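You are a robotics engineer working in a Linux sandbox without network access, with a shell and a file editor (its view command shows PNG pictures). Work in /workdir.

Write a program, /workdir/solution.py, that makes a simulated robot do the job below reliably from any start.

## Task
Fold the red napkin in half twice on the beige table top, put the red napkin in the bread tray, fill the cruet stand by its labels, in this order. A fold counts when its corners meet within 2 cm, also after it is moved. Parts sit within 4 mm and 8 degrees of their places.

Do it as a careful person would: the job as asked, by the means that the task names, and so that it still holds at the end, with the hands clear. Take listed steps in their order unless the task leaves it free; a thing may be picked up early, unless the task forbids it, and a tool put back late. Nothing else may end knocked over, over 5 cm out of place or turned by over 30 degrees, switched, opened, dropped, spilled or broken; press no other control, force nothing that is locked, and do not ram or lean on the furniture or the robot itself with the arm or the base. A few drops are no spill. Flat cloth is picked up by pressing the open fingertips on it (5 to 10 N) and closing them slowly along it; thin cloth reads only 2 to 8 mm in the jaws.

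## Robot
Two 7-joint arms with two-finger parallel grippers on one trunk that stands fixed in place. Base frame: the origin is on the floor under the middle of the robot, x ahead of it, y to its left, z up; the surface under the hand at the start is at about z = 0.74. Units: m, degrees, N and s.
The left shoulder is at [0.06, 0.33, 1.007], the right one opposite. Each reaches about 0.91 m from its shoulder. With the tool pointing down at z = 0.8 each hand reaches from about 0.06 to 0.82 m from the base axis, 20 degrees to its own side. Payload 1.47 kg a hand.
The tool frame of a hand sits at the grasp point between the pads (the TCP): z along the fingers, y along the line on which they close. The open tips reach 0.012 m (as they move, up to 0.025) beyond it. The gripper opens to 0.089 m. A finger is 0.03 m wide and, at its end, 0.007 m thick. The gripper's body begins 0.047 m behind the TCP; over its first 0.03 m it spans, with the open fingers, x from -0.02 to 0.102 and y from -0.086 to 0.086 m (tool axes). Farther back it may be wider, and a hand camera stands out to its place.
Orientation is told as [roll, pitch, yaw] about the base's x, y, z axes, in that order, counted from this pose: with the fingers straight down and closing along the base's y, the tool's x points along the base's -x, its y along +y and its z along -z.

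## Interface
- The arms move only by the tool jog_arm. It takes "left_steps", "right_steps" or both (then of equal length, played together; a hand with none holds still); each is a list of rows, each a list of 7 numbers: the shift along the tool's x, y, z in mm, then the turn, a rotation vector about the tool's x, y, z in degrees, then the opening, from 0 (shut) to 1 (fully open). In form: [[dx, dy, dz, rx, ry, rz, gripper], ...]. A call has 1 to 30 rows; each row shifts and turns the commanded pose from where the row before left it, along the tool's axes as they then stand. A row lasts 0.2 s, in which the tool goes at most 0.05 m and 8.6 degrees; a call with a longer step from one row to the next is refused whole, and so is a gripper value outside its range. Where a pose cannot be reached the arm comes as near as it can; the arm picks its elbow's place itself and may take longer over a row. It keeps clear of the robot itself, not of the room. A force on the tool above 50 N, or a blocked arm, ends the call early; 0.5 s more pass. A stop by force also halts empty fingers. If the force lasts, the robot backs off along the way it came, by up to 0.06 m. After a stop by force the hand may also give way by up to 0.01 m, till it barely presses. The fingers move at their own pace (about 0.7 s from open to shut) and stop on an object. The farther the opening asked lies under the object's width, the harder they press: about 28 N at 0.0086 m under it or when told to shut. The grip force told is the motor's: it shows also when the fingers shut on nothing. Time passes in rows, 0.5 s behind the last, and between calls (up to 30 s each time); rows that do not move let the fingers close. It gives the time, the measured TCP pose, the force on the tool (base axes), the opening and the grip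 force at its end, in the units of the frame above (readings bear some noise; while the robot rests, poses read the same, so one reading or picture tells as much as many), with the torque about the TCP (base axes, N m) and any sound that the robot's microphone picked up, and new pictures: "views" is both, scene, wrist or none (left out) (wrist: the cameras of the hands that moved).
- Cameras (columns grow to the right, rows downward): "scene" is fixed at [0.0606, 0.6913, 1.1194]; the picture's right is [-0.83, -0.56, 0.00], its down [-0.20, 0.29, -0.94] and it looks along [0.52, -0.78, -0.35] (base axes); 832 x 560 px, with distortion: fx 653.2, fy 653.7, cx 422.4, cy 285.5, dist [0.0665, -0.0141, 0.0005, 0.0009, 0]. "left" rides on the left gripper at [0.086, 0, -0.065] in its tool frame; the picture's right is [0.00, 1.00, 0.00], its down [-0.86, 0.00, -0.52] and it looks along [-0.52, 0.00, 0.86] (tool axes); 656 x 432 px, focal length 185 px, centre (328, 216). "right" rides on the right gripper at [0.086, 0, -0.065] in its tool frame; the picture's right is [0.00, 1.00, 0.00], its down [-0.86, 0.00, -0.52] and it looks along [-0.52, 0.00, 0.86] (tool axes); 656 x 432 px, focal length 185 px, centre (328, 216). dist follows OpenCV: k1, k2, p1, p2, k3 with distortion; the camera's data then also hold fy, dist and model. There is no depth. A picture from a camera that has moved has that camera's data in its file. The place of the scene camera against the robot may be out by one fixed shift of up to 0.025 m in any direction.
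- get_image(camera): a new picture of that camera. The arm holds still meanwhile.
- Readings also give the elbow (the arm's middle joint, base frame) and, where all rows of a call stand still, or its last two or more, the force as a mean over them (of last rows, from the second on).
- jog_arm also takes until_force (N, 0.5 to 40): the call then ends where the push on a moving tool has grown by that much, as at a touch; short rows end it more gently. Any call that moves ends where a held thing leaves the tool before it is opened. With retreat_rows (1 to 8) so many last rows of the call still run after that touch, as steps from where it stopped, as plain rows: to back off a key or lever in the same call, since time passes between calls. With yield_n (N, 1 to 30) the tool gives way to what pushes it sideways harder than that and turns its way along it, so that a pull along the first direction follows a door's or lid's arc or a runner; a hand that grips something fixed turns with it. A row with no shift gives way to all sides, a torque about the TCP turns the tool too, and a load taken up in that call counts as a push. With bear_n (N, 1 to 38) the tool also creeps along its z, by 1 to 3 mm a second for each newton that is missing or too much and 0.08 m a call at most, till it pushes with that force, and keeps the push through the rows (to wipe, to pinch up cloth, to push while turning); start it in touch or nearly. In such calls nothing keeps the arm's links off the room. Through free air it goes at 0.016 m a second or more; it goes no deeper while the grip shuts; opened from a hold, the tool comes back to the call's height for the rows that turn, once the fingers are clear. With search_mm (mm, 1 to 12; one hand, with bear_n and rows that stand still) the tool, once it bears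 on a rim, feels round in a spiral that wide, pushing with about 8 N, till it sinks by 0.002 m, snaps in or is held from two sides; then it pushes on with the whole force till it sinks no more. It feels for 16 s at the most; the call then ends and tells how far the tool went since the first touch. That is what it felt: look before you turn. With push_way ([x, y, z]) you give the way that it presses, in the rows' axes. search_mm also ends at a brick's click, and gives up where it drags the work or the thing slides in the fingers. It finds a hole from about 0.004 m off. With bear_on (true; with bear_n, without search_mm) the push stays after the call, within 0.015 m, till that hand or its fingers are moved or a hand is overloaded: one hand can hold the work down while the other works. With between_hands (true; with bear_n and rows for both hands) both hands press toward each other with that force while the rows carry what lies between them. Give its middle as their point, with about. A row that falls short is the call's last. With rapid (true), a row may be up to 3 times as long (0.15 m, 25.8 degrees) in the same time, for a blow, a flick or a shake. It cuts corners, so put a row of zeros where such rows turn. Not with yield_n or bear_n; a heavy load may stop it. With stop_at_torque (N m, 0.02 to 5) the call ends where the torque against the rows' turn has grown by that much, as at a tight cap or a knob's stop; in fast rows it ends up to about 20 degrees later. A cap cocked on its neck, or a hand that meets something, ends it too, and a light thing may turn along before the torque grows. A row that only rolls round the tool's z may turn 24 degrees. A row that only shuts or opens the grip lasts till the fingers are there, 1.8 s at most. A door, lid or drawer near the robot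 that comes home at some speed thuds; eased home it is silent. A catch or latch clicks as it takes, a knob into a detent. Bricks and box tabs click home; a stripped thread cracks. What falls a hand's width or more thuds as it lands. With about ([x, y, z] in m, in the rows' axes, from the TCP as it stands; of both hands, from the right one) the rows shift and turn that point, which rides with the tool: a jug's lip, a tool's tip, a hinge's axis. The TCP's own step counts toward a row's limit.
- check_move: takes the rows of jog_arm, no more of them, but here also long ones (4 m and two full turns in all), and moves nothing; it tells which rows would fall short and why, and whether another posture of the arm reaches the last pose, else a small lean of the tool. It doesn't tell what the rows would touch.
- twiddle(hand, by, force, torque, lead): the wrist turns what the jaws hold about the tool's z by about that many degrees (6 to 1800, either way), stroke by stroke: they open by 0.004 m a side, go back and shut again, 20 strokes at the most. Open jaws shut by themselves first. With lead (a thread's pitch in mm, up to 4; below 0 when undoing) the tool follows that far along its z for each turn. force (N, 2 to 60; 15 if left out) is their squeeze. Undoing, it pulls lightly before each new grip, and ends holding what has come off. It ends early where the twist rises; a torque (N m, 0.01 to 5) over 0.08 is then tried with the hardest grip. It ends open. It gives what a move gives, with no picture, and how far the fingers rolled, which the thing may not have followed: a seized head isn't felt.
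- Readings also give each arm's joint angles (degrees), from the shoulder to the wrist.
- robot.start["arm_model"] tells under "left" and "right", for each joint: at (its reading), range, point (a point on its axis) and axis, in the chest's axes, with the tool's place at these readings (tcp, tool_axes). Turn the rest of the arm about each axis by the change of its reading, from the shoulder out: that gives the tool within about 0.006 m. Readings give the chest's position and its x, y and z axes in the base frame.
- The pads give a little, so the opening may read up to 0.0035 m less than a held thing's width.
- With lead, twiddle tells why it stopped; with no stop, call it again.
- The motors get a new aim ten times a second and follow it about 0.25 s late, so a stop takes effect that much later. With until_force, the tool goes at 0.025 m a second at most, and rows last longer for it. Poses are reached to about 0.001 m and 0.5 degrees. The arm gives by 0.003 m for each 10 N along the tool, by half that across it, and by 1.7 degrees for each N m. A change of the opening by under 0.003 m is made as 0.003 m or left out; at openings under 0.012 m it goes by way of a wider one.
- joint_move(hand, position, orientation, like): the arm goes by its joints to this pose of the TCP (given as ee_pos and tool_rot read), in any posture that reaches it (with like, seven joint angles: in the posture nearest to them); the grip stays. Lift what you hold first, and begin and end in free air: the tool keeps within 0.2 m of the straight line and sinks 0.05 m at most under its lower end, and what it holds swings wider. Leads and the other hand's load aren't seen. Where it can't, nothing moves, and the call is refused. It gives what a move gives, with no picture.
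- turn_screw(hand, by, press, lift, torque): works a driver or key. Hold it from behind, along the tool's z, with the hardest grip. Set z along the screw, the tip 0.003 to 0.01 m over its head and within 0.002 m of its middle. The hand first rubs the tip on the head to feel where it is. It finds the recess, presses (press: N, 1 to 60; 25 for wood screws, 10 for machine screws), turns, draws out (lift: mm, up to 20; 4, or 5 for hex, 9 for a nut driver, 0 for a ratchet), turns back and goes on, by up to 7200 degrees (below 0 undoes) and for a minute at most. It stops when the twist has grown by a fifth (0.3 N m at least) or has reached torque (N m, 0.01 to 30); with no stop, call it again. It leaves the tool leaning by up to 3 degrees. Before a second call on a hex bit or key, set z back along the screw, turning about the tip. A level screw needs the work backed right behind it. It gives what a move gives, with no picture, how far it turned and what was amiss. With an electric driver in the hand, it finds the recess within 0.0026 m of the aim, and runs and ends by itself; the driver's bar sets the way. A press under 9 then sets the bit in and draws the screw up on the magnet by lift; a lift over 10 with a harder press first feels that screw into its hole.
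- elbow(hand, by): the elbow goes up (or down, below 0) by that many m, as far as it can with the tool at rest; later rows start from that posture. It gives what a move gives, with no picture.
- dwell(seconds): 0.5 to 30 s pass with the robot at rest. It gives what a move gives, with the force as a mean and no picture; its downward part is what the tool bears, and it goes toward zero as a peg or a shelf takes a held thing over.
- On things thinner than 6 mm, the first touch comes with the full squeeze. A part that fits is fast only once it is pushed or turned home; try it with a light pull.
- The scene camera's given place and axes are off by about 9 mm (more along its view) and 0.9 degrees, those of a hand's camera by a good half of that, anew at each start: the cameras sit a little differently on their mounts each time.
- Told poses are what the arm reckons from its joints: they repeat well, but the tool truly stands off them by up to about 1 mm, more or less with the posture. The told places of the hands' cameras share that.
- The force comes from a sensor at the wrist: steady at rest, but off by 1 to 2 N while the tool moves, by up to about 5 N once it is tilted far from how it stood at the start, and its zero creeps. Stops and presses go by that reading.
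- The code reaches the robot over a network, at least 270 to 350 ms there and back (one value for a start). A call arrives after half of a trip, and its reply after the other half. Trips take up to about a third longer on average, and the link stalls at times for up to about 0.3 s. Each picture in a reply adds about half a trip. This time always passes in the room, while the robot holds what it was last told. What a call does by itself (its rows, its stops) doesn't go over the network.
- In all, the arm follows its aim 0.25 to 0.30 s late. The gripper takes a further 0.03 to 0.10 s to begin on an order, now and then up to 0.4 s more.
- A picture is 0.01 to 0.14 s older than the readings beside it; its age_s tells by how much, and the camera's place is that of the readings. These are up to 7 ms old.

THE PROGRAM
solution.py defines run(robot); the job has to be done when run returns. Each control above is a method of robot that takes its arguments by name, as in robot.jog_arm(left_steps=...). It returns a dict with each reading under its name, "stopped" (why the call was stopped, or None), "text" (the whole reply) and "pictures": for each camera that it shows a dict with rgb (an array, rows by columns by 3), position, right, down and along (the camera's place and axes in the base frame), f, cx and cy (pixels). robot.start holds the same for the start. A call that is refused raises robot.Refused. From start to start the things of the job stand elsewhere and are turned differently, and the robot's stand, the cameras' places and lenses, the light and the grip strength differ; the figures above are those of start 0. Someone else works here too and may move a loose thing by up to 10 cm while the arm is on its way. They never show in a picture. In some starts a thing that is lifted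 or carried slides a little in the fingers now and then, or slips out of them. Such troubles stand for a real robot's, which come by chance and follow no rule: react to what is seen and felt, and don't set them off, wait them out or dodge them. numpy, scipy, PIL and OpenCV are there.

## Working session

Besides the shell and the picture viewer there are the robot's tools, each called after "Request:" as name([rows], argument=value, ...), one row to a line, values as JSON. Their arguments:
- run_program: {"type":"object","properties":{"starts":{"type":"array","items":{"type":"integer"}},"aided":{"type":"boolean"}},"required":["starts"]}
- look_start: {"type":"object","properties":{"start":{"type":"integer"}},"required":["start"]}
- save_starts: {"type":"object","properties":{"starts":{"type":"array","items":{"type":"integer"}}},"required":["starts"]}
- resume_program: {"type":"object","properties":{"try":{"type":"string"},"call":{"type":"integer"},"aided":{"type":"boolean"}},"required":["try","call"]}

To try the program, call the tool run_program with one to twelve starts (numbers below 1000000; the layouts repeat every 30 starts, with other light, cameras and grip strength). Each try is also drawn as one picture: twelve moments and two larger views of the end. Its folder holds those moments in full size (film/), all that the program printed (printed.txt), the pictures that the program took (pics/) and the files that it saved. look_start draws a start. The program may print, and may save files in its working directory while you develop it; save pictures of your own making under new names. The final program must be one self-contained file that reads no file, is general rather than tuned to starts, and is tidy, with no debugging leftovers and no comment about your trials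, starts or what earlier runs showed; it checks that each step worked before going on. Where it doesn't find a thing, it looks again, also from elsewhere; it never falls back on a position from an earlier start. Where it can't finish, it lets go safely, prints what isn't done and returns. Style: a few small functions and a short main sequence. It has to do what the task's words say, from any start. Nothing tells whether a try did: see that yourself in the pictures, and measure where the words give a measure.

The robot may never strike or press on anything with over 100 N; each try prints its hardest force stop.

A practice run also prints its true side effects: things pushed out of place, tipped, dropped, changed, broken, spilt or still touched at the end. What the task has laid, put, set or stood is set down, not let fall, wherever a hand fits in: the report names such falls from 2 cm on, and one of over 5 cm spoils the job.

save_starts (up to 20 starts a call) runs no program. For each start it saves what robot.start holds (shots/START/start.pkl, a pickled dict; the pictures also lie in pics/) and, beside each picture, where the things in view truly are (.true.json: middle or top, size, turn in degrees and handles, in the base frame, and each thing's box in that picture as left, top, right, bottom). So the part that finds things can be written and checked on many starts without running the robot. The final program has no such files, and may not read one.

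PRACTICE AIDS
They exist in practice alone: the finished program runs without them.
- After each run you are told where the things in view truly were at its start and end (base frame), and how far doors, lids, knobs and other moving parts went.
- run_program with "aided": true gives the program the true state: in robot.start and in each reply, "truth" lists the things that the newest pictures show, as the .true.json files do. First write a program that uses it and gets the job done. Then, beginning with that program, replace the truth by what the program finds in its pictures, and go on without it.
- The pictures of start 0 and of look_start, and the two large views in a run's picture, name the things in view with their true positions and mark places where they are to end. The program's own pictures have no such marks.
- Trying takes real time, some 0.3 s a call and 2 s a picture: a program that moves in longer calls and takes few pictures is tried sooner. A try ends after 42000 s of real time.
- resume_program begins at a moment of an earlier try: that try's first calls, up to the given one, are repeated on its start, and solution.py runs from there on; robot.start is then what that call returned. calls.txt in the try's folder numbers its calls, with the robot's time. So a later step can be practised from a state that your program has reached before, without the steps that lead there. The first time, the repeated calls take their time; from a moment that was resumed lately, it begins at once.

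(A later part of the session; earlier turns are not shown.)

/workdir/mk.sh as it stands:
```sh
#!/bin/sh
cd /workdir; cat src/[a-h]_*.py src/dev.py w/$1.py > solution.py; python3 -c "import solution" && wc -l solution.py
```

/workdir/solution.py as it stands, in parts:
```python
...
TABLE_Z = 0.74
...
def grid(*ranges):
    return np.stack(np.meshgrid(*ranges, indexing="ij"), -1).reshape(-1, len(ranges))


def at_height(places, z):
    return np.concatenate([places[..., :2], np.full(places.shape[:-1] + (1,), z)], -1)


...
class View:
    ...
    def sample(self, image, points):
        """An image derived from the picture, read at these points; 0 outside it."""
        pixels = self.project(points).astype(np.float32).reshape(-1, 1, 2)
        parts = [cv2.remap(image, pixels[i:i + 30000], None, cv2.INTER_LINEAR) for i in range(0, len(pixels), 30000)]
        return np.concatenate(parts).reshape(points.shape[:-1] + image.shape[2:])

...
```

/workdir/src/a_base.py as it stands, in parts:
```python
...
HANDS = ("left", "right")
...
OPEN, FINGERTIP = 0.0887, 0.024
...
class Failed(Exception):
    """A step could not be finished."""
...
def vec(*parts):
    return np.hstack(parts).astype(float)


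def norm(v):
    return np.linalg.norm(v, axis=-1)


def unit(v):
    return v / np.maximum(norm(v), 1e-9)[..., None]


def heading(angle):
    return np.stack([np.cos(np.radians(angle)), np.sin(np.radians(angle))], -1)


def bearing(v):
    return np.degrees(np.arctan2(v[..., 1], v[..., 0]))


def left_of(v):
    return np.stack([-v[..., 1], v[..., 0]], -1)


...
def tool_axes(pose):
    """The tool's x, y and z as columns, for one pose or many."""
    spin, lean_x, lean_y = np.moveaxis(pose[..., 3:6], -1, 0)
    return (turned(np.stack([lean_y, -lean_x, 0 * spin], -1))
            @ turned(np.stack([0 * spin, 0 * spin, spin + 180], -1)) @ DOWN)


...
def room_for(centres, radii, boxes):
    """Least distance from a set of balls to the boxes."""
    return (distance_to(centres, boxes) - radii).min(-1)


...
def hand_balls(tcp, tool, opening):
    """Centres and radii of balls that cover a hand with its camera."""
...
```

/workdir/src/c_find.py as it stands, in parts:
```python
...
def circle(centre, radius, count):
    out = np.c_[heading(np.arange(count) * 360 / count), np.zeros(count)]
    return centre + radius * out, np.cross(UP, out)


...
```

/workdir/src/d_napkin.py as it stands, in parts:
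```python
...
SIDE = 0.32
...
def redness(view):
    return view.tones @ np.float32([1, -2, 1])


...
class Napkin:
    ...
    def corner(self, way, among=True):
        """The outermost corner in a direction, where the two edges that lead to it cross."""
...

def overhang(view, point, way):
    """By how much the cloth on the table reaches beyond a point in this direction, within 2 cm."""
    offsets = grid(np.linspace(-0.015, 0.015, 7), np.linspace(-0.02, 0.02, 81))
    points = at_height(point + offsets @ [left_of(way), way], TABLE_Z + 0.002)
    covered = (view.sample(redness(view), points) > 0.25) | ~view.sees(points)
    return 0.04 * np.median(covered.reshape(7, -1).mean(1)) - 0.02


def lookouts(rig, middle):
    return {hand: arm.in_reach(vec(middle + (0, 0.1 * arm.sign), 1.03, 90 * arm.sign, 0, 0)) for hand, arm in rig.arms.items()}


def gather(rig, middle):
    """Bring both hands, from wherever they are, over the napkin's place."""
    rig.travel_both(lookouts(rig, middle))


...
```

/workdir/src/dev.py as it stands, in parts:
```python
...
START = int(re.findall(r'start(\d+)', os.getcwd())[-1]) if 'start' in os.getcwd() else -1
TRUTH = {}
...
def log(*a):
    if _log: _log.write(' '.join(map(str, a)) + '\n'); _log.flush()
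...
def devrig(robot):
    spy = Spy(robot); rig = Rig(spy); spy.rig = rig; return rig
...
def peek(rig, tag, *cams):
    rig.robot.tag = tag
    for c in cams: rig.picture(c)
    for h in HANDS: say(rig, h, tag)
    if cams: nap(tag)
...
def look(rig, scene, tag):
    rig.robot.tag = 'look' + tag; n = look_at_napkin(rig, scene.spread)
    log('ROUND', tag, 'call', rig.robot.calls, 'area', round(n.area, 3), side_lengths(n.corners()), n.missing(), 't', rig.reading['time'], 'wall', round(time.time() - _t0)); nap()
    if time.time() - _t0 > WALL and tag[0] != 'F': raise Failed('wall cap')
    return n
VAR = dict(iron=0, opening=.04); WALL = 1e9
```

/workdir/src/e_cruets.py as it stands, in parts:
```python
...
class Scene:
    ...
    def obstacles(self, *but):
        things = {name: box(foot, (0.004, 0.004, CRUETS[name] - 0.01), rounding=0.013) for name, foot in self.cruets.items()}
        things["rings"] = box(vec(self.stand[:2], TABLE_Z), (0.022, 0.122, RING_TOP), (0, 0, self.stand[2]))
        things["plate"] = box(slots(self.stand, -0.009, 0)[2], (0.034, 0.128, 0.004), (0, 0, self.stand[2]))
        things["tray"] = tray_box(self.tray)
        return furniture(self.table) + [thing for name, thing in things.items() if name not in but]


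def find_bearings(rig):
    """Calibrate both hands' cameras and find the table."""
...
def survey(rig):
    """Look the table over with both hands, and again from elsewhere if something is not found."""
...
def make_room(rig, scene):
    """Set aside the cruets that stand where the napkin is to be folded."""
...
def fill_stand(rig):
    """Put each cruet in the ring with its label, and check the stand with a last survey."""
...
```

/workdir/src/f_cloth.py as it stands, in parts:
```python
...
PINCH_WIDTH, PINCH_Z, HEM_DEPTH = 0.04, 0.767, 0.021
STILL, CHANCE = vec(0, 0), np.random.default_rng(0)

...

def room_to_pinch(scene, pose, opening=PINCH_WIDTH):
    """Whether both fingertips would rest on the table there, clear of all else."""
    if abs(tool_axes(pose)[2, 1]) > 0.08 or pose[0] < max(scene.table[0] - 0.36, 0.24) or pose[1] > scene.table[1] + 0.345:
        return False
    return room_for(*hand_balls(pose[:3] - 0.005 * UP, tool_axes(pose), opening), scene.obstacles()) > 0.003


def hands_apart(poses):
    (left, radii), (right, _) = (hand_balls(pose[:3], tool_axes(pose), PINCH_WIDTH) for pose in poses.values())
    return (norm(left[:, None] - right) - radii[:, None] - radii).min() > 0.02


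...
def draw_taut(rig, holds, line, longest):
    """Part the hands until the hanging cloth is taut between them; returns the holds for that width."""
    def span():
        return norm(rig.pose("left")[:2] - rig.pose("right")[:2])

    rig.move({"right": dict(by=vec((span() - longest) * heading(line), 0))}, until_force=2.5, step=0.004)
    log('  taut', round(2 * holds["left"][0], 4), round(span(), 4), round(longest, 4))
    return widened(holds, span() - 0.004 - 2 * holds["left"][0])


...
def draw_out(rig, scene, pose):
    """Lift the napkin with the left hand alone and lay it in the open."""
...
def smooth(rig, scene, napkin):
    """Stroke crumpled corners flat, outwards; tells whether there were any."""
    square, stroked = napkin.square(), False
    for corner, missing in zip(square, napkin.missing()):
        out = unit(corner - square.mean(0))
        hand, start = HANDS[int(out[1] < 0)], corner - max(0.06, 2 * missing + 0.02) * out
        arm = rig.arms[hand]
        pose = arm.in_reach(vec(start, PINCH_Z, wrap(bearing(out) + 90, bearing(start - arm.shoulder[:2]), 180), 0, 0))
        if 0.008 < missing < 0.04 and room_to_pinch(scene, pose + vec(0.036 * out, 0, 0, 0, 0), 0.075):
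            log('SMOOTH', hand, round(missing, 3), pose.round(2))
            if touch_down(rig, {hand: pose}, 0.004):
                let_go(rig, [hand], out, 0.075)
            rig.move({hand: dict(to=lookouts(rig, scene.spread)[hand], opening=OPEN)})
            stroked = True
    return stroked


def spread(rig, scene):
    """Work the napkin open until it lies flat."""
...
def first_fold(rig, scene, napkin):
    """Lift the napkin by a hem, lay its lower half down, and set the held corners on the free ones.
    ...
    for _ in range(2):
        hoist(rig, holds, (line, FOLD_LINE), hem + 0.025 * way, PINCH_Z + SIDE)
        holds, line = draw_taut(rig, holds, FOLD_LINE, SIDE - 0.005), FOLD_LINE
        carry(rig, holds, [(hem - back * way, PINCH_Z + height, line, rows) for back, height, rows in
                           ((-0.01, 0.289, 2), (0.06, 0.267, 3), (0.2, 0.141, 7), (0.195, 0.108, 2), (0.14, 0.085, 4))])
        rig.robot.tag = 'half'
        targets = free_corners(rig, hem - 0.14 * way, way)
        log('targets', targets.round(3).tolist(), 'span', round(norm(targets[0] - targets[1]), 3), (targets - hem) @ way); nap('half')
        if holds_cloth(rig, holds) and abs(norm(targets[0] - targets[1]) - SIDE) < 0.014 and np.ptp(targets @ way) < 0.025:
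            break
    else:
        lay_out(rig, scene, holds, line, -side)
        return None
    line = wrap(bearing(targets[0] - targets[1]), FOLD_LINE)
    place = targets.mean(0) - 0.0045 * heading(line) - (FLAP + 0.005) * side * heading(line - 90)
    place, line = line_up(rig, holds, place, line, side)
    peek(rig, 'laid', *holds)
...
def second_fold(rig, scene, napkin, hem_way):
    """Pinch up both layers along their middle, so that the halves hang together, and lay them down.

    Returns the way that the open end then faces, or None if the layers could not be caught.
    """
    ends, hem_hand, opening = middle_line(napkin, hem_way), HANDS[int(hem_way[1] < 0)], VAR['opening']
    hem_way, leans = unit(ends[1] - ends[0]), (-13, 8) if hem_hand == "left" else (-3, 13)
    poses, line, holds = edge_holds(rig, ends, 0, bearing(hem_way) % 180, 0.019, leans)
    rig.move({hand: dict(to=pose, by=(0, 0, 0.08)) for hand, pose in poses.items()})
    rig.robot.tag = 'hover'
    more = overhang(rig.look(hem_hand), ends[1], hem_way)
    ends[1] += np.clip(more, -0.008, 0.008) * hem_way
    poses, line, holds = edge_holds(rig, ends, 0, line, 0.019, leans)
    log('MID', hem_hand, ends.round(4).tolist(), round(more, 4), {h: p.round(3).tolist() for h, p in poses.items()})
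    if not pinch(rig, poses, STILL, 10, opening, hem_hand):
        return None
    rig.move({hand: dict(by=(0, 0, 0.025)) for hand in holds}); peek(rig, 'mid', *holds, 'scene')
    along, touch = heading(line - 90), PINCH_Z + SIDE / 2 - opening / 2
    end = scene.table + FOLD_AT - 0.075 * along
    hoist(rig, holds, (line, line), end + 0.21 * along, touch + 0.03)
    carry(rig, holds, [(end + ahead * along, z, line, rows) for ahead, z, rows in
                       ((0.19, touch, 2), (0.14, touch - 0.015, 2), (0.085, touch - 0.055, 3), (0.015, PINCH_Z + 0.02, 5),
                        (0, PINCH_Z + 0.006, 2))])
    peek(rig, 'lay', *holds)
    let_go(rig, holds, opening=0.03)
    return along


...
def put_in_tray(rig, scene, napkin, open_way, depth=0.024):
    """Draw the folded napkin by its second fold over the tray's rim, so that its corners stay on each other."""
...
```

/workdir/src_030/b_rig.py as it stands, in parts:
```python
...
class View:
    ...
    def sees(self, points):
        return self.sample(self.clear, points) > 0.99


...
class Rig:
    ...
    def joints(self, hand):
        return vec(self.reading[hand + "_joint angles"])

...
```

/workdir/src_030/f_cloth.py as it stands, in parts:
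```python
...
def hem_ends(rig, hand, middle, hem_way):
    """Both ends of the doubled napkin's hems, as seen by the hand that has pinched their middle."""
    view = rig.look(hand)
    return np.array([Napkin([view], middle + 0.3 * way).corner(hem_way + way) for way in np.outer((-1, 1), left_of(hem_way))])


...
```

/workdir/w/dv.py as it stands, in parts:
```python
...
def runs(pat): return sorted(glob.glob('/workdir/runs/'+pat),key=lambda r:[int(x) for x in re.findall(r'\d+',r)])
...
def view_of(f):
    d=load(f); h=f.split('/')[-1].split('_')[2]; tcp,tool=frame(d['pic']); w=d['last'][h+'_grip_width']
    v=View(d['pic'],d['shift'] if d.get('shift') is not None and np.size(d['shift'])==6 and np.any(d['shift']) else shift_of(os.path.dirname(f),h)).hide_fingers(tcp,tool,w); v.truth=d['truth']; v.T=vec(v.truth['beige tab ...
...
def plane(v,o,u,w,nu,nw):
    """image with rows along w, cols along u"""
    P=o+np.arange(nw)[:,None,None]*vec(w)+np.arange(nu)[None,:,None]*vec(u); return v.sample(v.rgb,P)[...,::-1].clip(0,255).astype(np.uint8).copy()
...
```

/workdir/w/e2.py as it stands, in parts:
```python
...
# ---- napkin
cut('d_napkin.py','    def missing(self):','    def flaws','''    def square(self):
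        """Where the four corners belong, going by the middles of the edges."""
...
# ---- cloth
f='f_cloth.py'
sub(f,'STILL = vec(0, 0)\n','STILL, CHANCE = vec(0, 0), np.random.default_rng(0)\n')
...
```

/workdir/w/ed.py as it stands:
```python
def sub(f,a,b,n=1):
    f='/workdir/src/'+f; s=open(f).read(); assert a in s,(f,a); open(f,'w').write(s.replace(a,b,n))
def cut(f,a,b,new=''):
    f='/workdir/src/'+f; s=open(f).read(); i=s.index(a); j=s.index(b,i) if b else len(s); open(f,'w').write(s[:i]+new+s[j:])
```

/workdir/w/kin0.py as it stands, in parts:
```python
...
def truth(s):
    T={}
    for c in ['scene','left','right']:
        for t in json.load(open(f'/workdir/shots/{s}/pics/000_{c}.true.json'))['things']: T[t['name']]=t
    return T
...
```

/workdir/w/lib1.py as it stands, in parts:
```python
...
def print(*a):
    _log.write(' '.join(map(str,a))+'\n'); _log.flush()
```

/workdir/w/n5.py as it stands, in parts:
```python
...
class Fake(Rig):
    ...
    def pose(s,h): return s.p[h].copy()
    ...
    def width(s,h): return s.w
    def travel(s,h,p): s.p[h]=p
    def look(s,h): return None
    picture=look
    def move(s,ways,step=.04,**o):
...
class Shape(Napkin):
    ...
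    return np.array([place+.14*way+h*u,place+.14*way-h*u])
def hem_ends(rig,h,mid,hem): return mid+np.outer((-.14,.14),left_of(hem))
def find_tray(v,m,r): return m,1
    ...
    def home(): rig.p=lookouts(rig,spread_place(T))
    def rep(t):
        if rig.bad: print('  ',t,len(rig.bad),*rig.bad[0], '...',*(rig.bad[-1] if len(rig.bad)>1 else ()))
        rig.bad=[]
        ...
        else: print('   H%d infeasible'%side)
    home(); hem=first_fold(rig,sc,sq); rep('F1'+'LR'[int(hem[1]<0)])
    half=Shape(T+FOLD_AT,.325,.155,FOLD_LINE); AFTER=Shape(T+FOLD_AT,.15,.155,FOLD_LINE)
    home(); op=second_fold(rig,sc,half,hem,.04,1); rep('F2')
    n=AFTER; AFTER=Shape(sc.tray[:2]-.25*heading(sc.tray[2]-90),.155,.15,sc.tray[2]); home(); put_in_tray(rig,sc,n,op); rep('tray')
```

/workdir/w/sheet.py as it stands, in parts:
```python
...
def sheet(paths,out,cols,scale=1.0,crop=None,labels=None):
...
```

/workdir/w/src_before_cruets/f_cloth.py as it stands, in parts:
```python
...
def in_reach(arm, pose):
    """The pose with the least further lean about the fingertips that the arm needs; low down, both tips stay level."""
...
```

```bash
cd /workdir; cat > w/e3.py <<'EOF'
exec(open('w/ed.py').read())
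f='f_cloth.py'
sub(f,'until_force=2.5, step=0.004)','until_force=2.5, step=0.002)')
sub(f,'span() - 0.004 - 2','span() - 0.003 - 2')
sub(f,'abs(norm(targets[0] - targets[1]) - SIDE) < 0.014','-0.012 < norm(targets[0] - targets[1]) - SIDE < 0.02')
sub(f,'STILL, 10, opening, hem_hand)',"STILL, 10, opening, hem_hand if VAR['strict'] else None)")
sub('dev.py','opening=.04)','opening=.04, strict=1)')
EOF
python3 w/e3.py
cat > w/x5.py <<'EOF'
def spread_mm():
    c=np.array(TRUTH['red napkin']['own_corners']); return 1000*norm(c[:,None]-c).max()
def close_look(rig,corner,op,z,tag):
    rig.move({'left':dict(to=rig.arms['left'].in_reach(vec(corner-.086*op,z,bearing(op),0,0)),opening=OPEN)}); peek(rig,tag,'left')
def cycle(rig,sc):
    hem=first_fold(rig,sc,spread(rig,sc))
    if hem is None: return
    n=look(rig,sc,'F1')
    if not .43<n.area<.58: return
    for k in range(3):
        VAR['strict']=k<2
        op=second_fold(rig,sc,n,hem); n=look(rig,sc,'F2')
        if op is not None: break
    else: return
    side=np.sign(left_of(op)@hem); diag=unit(op+side*left_of(op)); c=n.corner(diag)
    if n.area<.36:
        close_look(rig,c-.015*diag,op,.82,'overA'); close_look(rig,c+.05*diag,op,.81,'overB'); rig.move({'left':dict(z=.95)})
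    if spread_mm()>27: return
    if not put_in_tray(rig,sc,n,op): gather(rig,sc.spread); return
    op=heading(sc.tray[2]+90)
    close_look(rig,sc.tray[:2]+.065*(op+side*left_of(op)),op,.86,'trayA')
    rig.move({'left':dict(to=vec(sc.tray[:2]+(0,.03),.95,0,0,0))}); peek(rig,'tray','left','scene')
    if time.time()-_t0>WALL-500: raise Failed('wall cap')
    draw_out(rig,sc,rig.arms['left'].in_reach(vec(sc.tray[:2]-.04*op,PINCH_Z+.014,sc.tray[2],0,0)))
ORDER=[662,669,683,687,673,680,665,682,661,664,666,668]
def run(robot):
    global WALL
    rig=devrig(robot); spy=rig.robot; k=ORDER.index(START); WALL=5000 if k<4 else 6000
    try:
        spy.tag='cal'; find_bearings(rig)
        sc=make_room(rig,survey(rig)); log('ROOM t',rig.reading['time']); gather(rig,sc.spread)
        for j in range(9):
            VAR.update(iron=(k+j)%2,opening=(.04,.05)[(k+j)//2%2]); log('VAR',VAR['iron'],VAR['opening'])
            cycle(rig,sc)
    except Exception: log(traceback.format_exc())
    if k<4 or time.time()-_t0<5000:
        try:
            rig.move({h:dict(opening=OPEN,z=1.0) for h in HANDS}); fill_stand(rig); log('FILLED t',rig.reading['time'])
        except Exception: log(traceback.format_exc())
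EOF
python3 - <<'EOF'
s=open('/workdir/w/n5.py').read()
s=s.replace("def hem_ends(rig,h,mid,hem): return mid+np.outer((-.14,.14),left_of(hem))","def overhang(*a): return 0\nVAR=dict(iron=1,opening=.04,strict=1)")
s=s.replace("second_fold(rig,sc,half,hem,.04,1); rep('F2')","second_fold(rig,sc,half,hem); rep('F2'); dg=unit(op+hem); c=AFTER.corner(dg); home(); close_look(rig,c-.015*dg,op,.82,''); close_look(rig,c+.05*dg,op,.81,''); rep('close')")
s=s.replace("put_in_tray(rig,sc,n,op); rep('tray')","put_in_tray(rig,sc,n,op); rig.bad=[]; o2=heading(sc.tray[2]+90); close_look(rig,sc.tray[:2]+.065*(o2+np.sign(left_of(op)@hem)*left_of(o2)),o2,.86,''); rep('trayA')\n    sq.missing=lambda: np.full(4,.015); home(); LOG=[]; log=lambda *a: LOG.append(a[0]); smooth(rig,sc,sq); rep('smooth'); print('   smoothed',len(LOG))")
s=s.replace("s.p[h]=p\n","s.p[h]=p\n    def joints(s,h): return np.zeros(7)\n")
open('/workdir/w/n5.py','w').write(s)
EOF
./mk.sh x5; time python3 w/n5.py 'range(30)' x5 | cut -c1-260
```

```text
1500 solution.py
0 [ 0.66 -0.05] [-0.23 -0.2 ]
   smoothed 4
1 [0.66 0.  ] [-0.22 -0.19]
   smoothed 4
2 [0.61 0.05] [-0.21 -0.14]
   H3 1 l [-0.32, 0.32, 0.77, 90.0, 0.0, 0.0] q [175.0, 22.0, 80.0] e9 c13 14 ...
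   smooth 2 l [-0.32, 0.31, 0.76, 45.0, 0.0, 0.0] q [175.0, 20.0, 37.0] e14 c44 46 ... l [-0.32, 0.31, 0.79, 45.0, 0.0, 0.0] q [175.0, 32.0, 37.0] e6 c45 46
   smoothed 4
5 [ 0.71 -0.05] [-0.19 -0.15]
   smoothed 4
11 [ 0.61 -0.05] [-0.17 -0.2 ]
   smoothed 4
13 [0.56 0.  ] [-0.14 -0.21]
   H3 infeasible
   close 2 gap 0.008 [0.38, 0.11, 0.82, 25.0, 0.0, 0.0] [0.39, 0.07, 1.03, -90.0, 0.0, 0.0] ... gap 0.012 [0.41, 0.1, 0.82, 25.0, 0.0, 0.0] [0.39, 0.07, 1.03, -90.0, 0.0, 0.0]
   smooth 1 l [-0.31, 0.32, 0.76, 45.0, -10.61, -10.61] q [175.0, 36.0, 27.0] e7 c30 30 ...
   smoothed 4
15 [0.66 0.05] [-0.23 -0.2 ]
   smoothed 4
17 [0.71 0.05] [-0.22 -0.18]
   smoothed 4
22 [0.71 0.1 ] [-0.24 -0.13]
   H0 infeasible
   smoothed 3
23 [0.61 0.  ] [-0.22 -0.18]
   H3 2 l [-0.32, 0.32, 0.77, 90.0, 0.0, 0.0] q [175.0, 22.0, 92.0] e15 c14 14 ... l [-0.32, 0.32, 0.8, 90.0, 0.0, 0.0] q [175.0, 34.0, 92.0] e4 c14 14
   smooth 2 l [-0.32, 0.31, 0.76, 45.0, 0.0, 0.0] q [175.0, 20.0, 49.0] e18 c47 46 ... l [-0.32, 0.31, 0.79, 45.0, 0.0, 0.0] q [175.0, 32.0, 49.0] e10 c46 46
   smoothed 4
real	0m55.932s
user	0m55.611s
sys	0m0.232s
```

```bash
cd /workdir; cat > w/e4.py <<'EOF'
exec(open('w/ed.py').read())
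f='f_cloth.py'
cut(f,'def room_to_pinch','def hands_apart','''def room_to_pinch(scene, pose, stroke=STILL):
    """Whether both fingertips would rest on the table there, not too near the robot and clear of all else."""
    on_table = abs(tool_axes(pose)[2, 1]) < 0.08 and pose[0] > scene.table[0] - 0.36 and pose[1] < scene.table[1] + 0.345
    if not on_table or pose[0] < 0.24 or norm(pose[:2] - LEFT_SHOULDER) < 0.243:
        return False
    places = pose[:3] + np.array([vec(STILL, -0.005), vec(stroke, -0.005)])
    return room_for(*hand_balls(places, tool_axes(pose), PINCH_WIDTH), scene.obstacles()).min() > 0.003


''')
sub(f,'room_to_pinch(scene, pose + vec(0.036 * out, 0, 0, 0, 0), 0.075)','room_to_pinch(scene, pose, 0.055 * out)')
sub(f,'STILL, CHANCE = vec(0, 0), np','STILL, LEFT_SHOULDER, CHANCE = vec(0, 0), vec(0.06, 0.33), np')
EOF
python3 w/e4.py; sed -i "s/        close_look(rig,c-.015/        rig.rest('right'); close_look(rig,c-.015/; s/    if spread_mm()>27: return/    if spread_mm()>27: gather(rig,sc.spread); return/" w/x5.py; ./mk.sh x5; sed -i "s/home(); close_look(rig,c-/home(); rig.rest('right'); close_look(rig,c-/; s/rep('F1'+'LR'\[int(hem\[1\]<0)\])/print('   F1','LR'[int(hem[1]<0)]); rep('F1')/" w/n5.py;  python3 w/n5.py '[0,1,2,5,11,13,15,17,22,23]' x5 | cut -c1-200
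cat > w/t2.py <<'EOF'
# check overhang() on saved 'laid' pictures of fold 1 and on flat napkins
exec(open('w/dv.py').read())
for r in runs('029*')+runs('030*'):
    L=open(r+'/log.txt').read().split('\n')
    for f in sorted(glob.glob(r+'/shot_*t_laid.pkl')):
        v=view_of(f); c=np.array(v.truth['red napkin']['own_corners'])
        if v.last['right_ee_pos'][2]>.8 or v.last['right_grip_width']>.01: continue
        l,rr=(vec(v.last[h+'_ee_pos'][:2]) for h in HANDS)
        if not .27<norm(l-rr)<.33: continue
        u=unit(l-rr); tip=v.tcp[:2]; near=c[np.argsort(norm(c[:,:2]-tip))[:2]]; bot=near[near[:,2].argmin()]; top=near[near[:,2].argmax()]
        way=left_of(u)*np.sign(left_of(u)@(bot[:2]-tip)); s=1 if v.hand=='left' else -1
        o=overhang(v,tip-s*.015*u+.04*way,way)+.04
        print(v.name,'seen %.0f true bottom %.0f top %.0f z%.0f'%(1e3*o,1e3*(bot[:2]-tip)@way,1e3*(top[:2]-tip)@way,1e3*(top[2]-.74)))
EOF
python3 w/t2.py
```

```text
1502 solution.py
0 [ 0.66 -0.05] [-0.23 -0.2 ]
   F1 L
   smoothed 4
1 [0.66 0.  ] [-0.22 -0.19]
   F1 L
   smoothed 4
2 [0.61 0.05] [-0.21 -0.14]
   H3 infeasible
   F1 R
   smooth 2 l [-0.32, 0.31, 0.76, 45.0, 0.0, 0.0] q [175.0, 20.0, 37.0] e14 c44 46 ... l [-0.32, 0.31, 0.79, 45.0, 0.0, 0.0] q [175.0, 32.0, 37.0] e6 c45 46
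   smoothed 4
5 [ 0.71 -0.05] [-0.19 -0.15]
   F1 L
   smoothed 4
11 [ 0.61 -0.05] [-0.17 -0.2 ]
   F1 L
   smoothed 4
13 [0.56 0.  ] [-0.14 -0.21]
   H3 infeasible
   F1 R
   smoothed 2
15 [0.66 0.05] [-0.23 -0.2 ]
   F1 L
   smoothed 4
17 [0.71 0.05] [-0.22 -0.18]
   F1 L
   smoothed 4
22 [0.71 0.1 ] [-0.24 -0.13]
   H0 infeasible
   F1 L
   smoothed 3
23 [0.61 0.  ] [-0.22 -0.18]
   H3 infeasible
   F1 R
   smooth 2 l [-0.32, 0.31, 0.76, 45.0, 0.0, 0.0] q [175.0, 20.0, 49.0] e18 c47 46 ... l [-0.32, 0.31, 0.79, 45.0, 0.0, 0.0] q [175.0, 32.0, 49.0] e10 c46 46
   smoothed 4
630_112_left_laid seen 57 true bottom 11 top 40 z5
630_113_right_laid seen 36 true bottom 36 top 0 z5
631_142_left_laid seen 55 true bottom 36 top 15 z2
631_143_right_laid seen 30 true bottom 1 top 20 z14
635_089_left_laid seen 50 true bottom 15 top 44 z13
635_090_right_laid seen 47 true bottom 11 top 11 z1
639_161_left_laid seen 56 true bottom 29 top 13 z5
639_162_right_laid seen 33 true bottom 36 top 10 z2
647_103_left_laid seen 60 true bottom 33 top 14 z3
647_104_right_laid seen 45 true bottom 40 top 14 z6
```

```bash
cd /workdir; cat >> w/t2.py <<'EOF'
        o_=vec(tip-.06*u*s+.09*way,.742); im=plane(v,o_,vec(u*s*.0004,0),vec(-way*.0004,0),300,300)
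        P=o_+np.arange(300)[:,None,None]*vec(-way*.0004,0)+np.arange(300)[None,:,None]*vec(u*s*.0004,0); im[~v.sees(P)]//=2; im[...,0][~v.sees(P)]+=60
        for p in near: cv2.circle(im,(int((p[:2]-o_[:2])@u*s/.0004),int(-(p[:2]-o_[:2])@way/.0004)),4,(0,255,0),1)
        cv2.circle(im,(150,225),3,(255,255,255),1); IM.append(im); LB.append(v.name)
sheet(IM,'w/a.jpg',5,1,labels=LB)
EOF
sed -i 's/^for r in runs/IM=[];LB=[]\nfor r in runs/' w/t2.py; python3 w/t2.py >/dev/null
```

```text
(no output)
```

View /workdir/w/a.jpg

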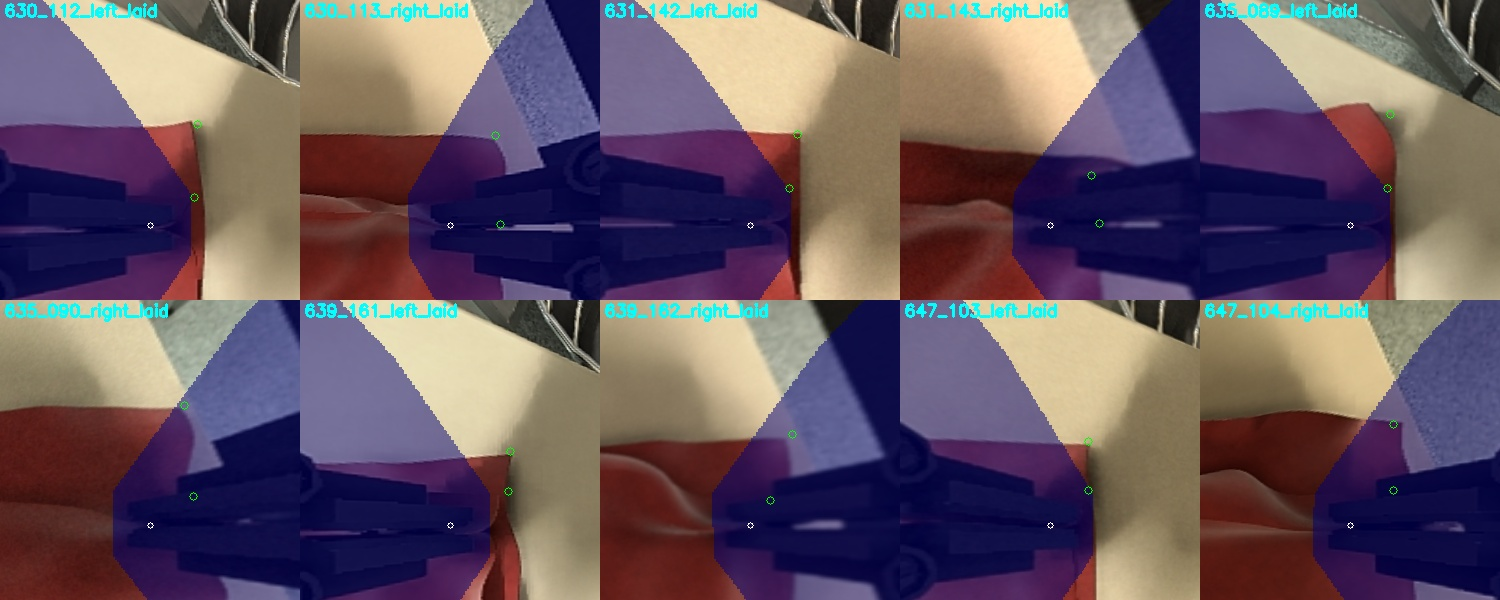

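```bash
cd /workdir; cat > w/e5.py <<'EOF'
exec(open('w/ed.py').read())
cut('d_napkin.py','def overhang','def lookouts','''def overhang(view, point, way):
    """By how much the cloth on the table reaches beyond a point in this direction, within 2 cm."""
    offsets = grid(np.linspace(-0.015, 0.015, 7), np.linspace(-0.02, 0.02, 81))
    red = view.sample(redness(view), at_height(point + offsets @ [left_of(way), way], TABLE_Z + 0.002)) > 0.25
    return np.median(np.where(red, offsets[:, 1], -0.02).reshape(7, -1).max(1))


''')
EOF
python3 w/e5.py; python3 w/t2.py; ./mk.sh x5; python3 -m pyflakes solution.py 2>/dev/null | head
```

```text
630_112_left_laid seen 39 true bottom 11 top 40 z5
630_113_right_laid seen 36 true bottom 36 top 0 z5
631_142_left_laid seen 38 true bottom 36 top 15 z2
631_143_right_laid seen 29 true bottom 1 top 20 z14
635_089_left_laid seen 46 true bottom 15 top 44 z13
635_090_right_laid seen 46 true bottom 11 top 11 z1
639_161_left_laid seen 25 true bottom 29 top 13 z5
639_162_right_laid seen 33 true bottom 36 top 10 z2
647_103_left_laid seen 32 true bottom 33 top 14 z3
647_104_right_laid seen 44 true bottom 40 top 14 z6
1501 solution.py
```

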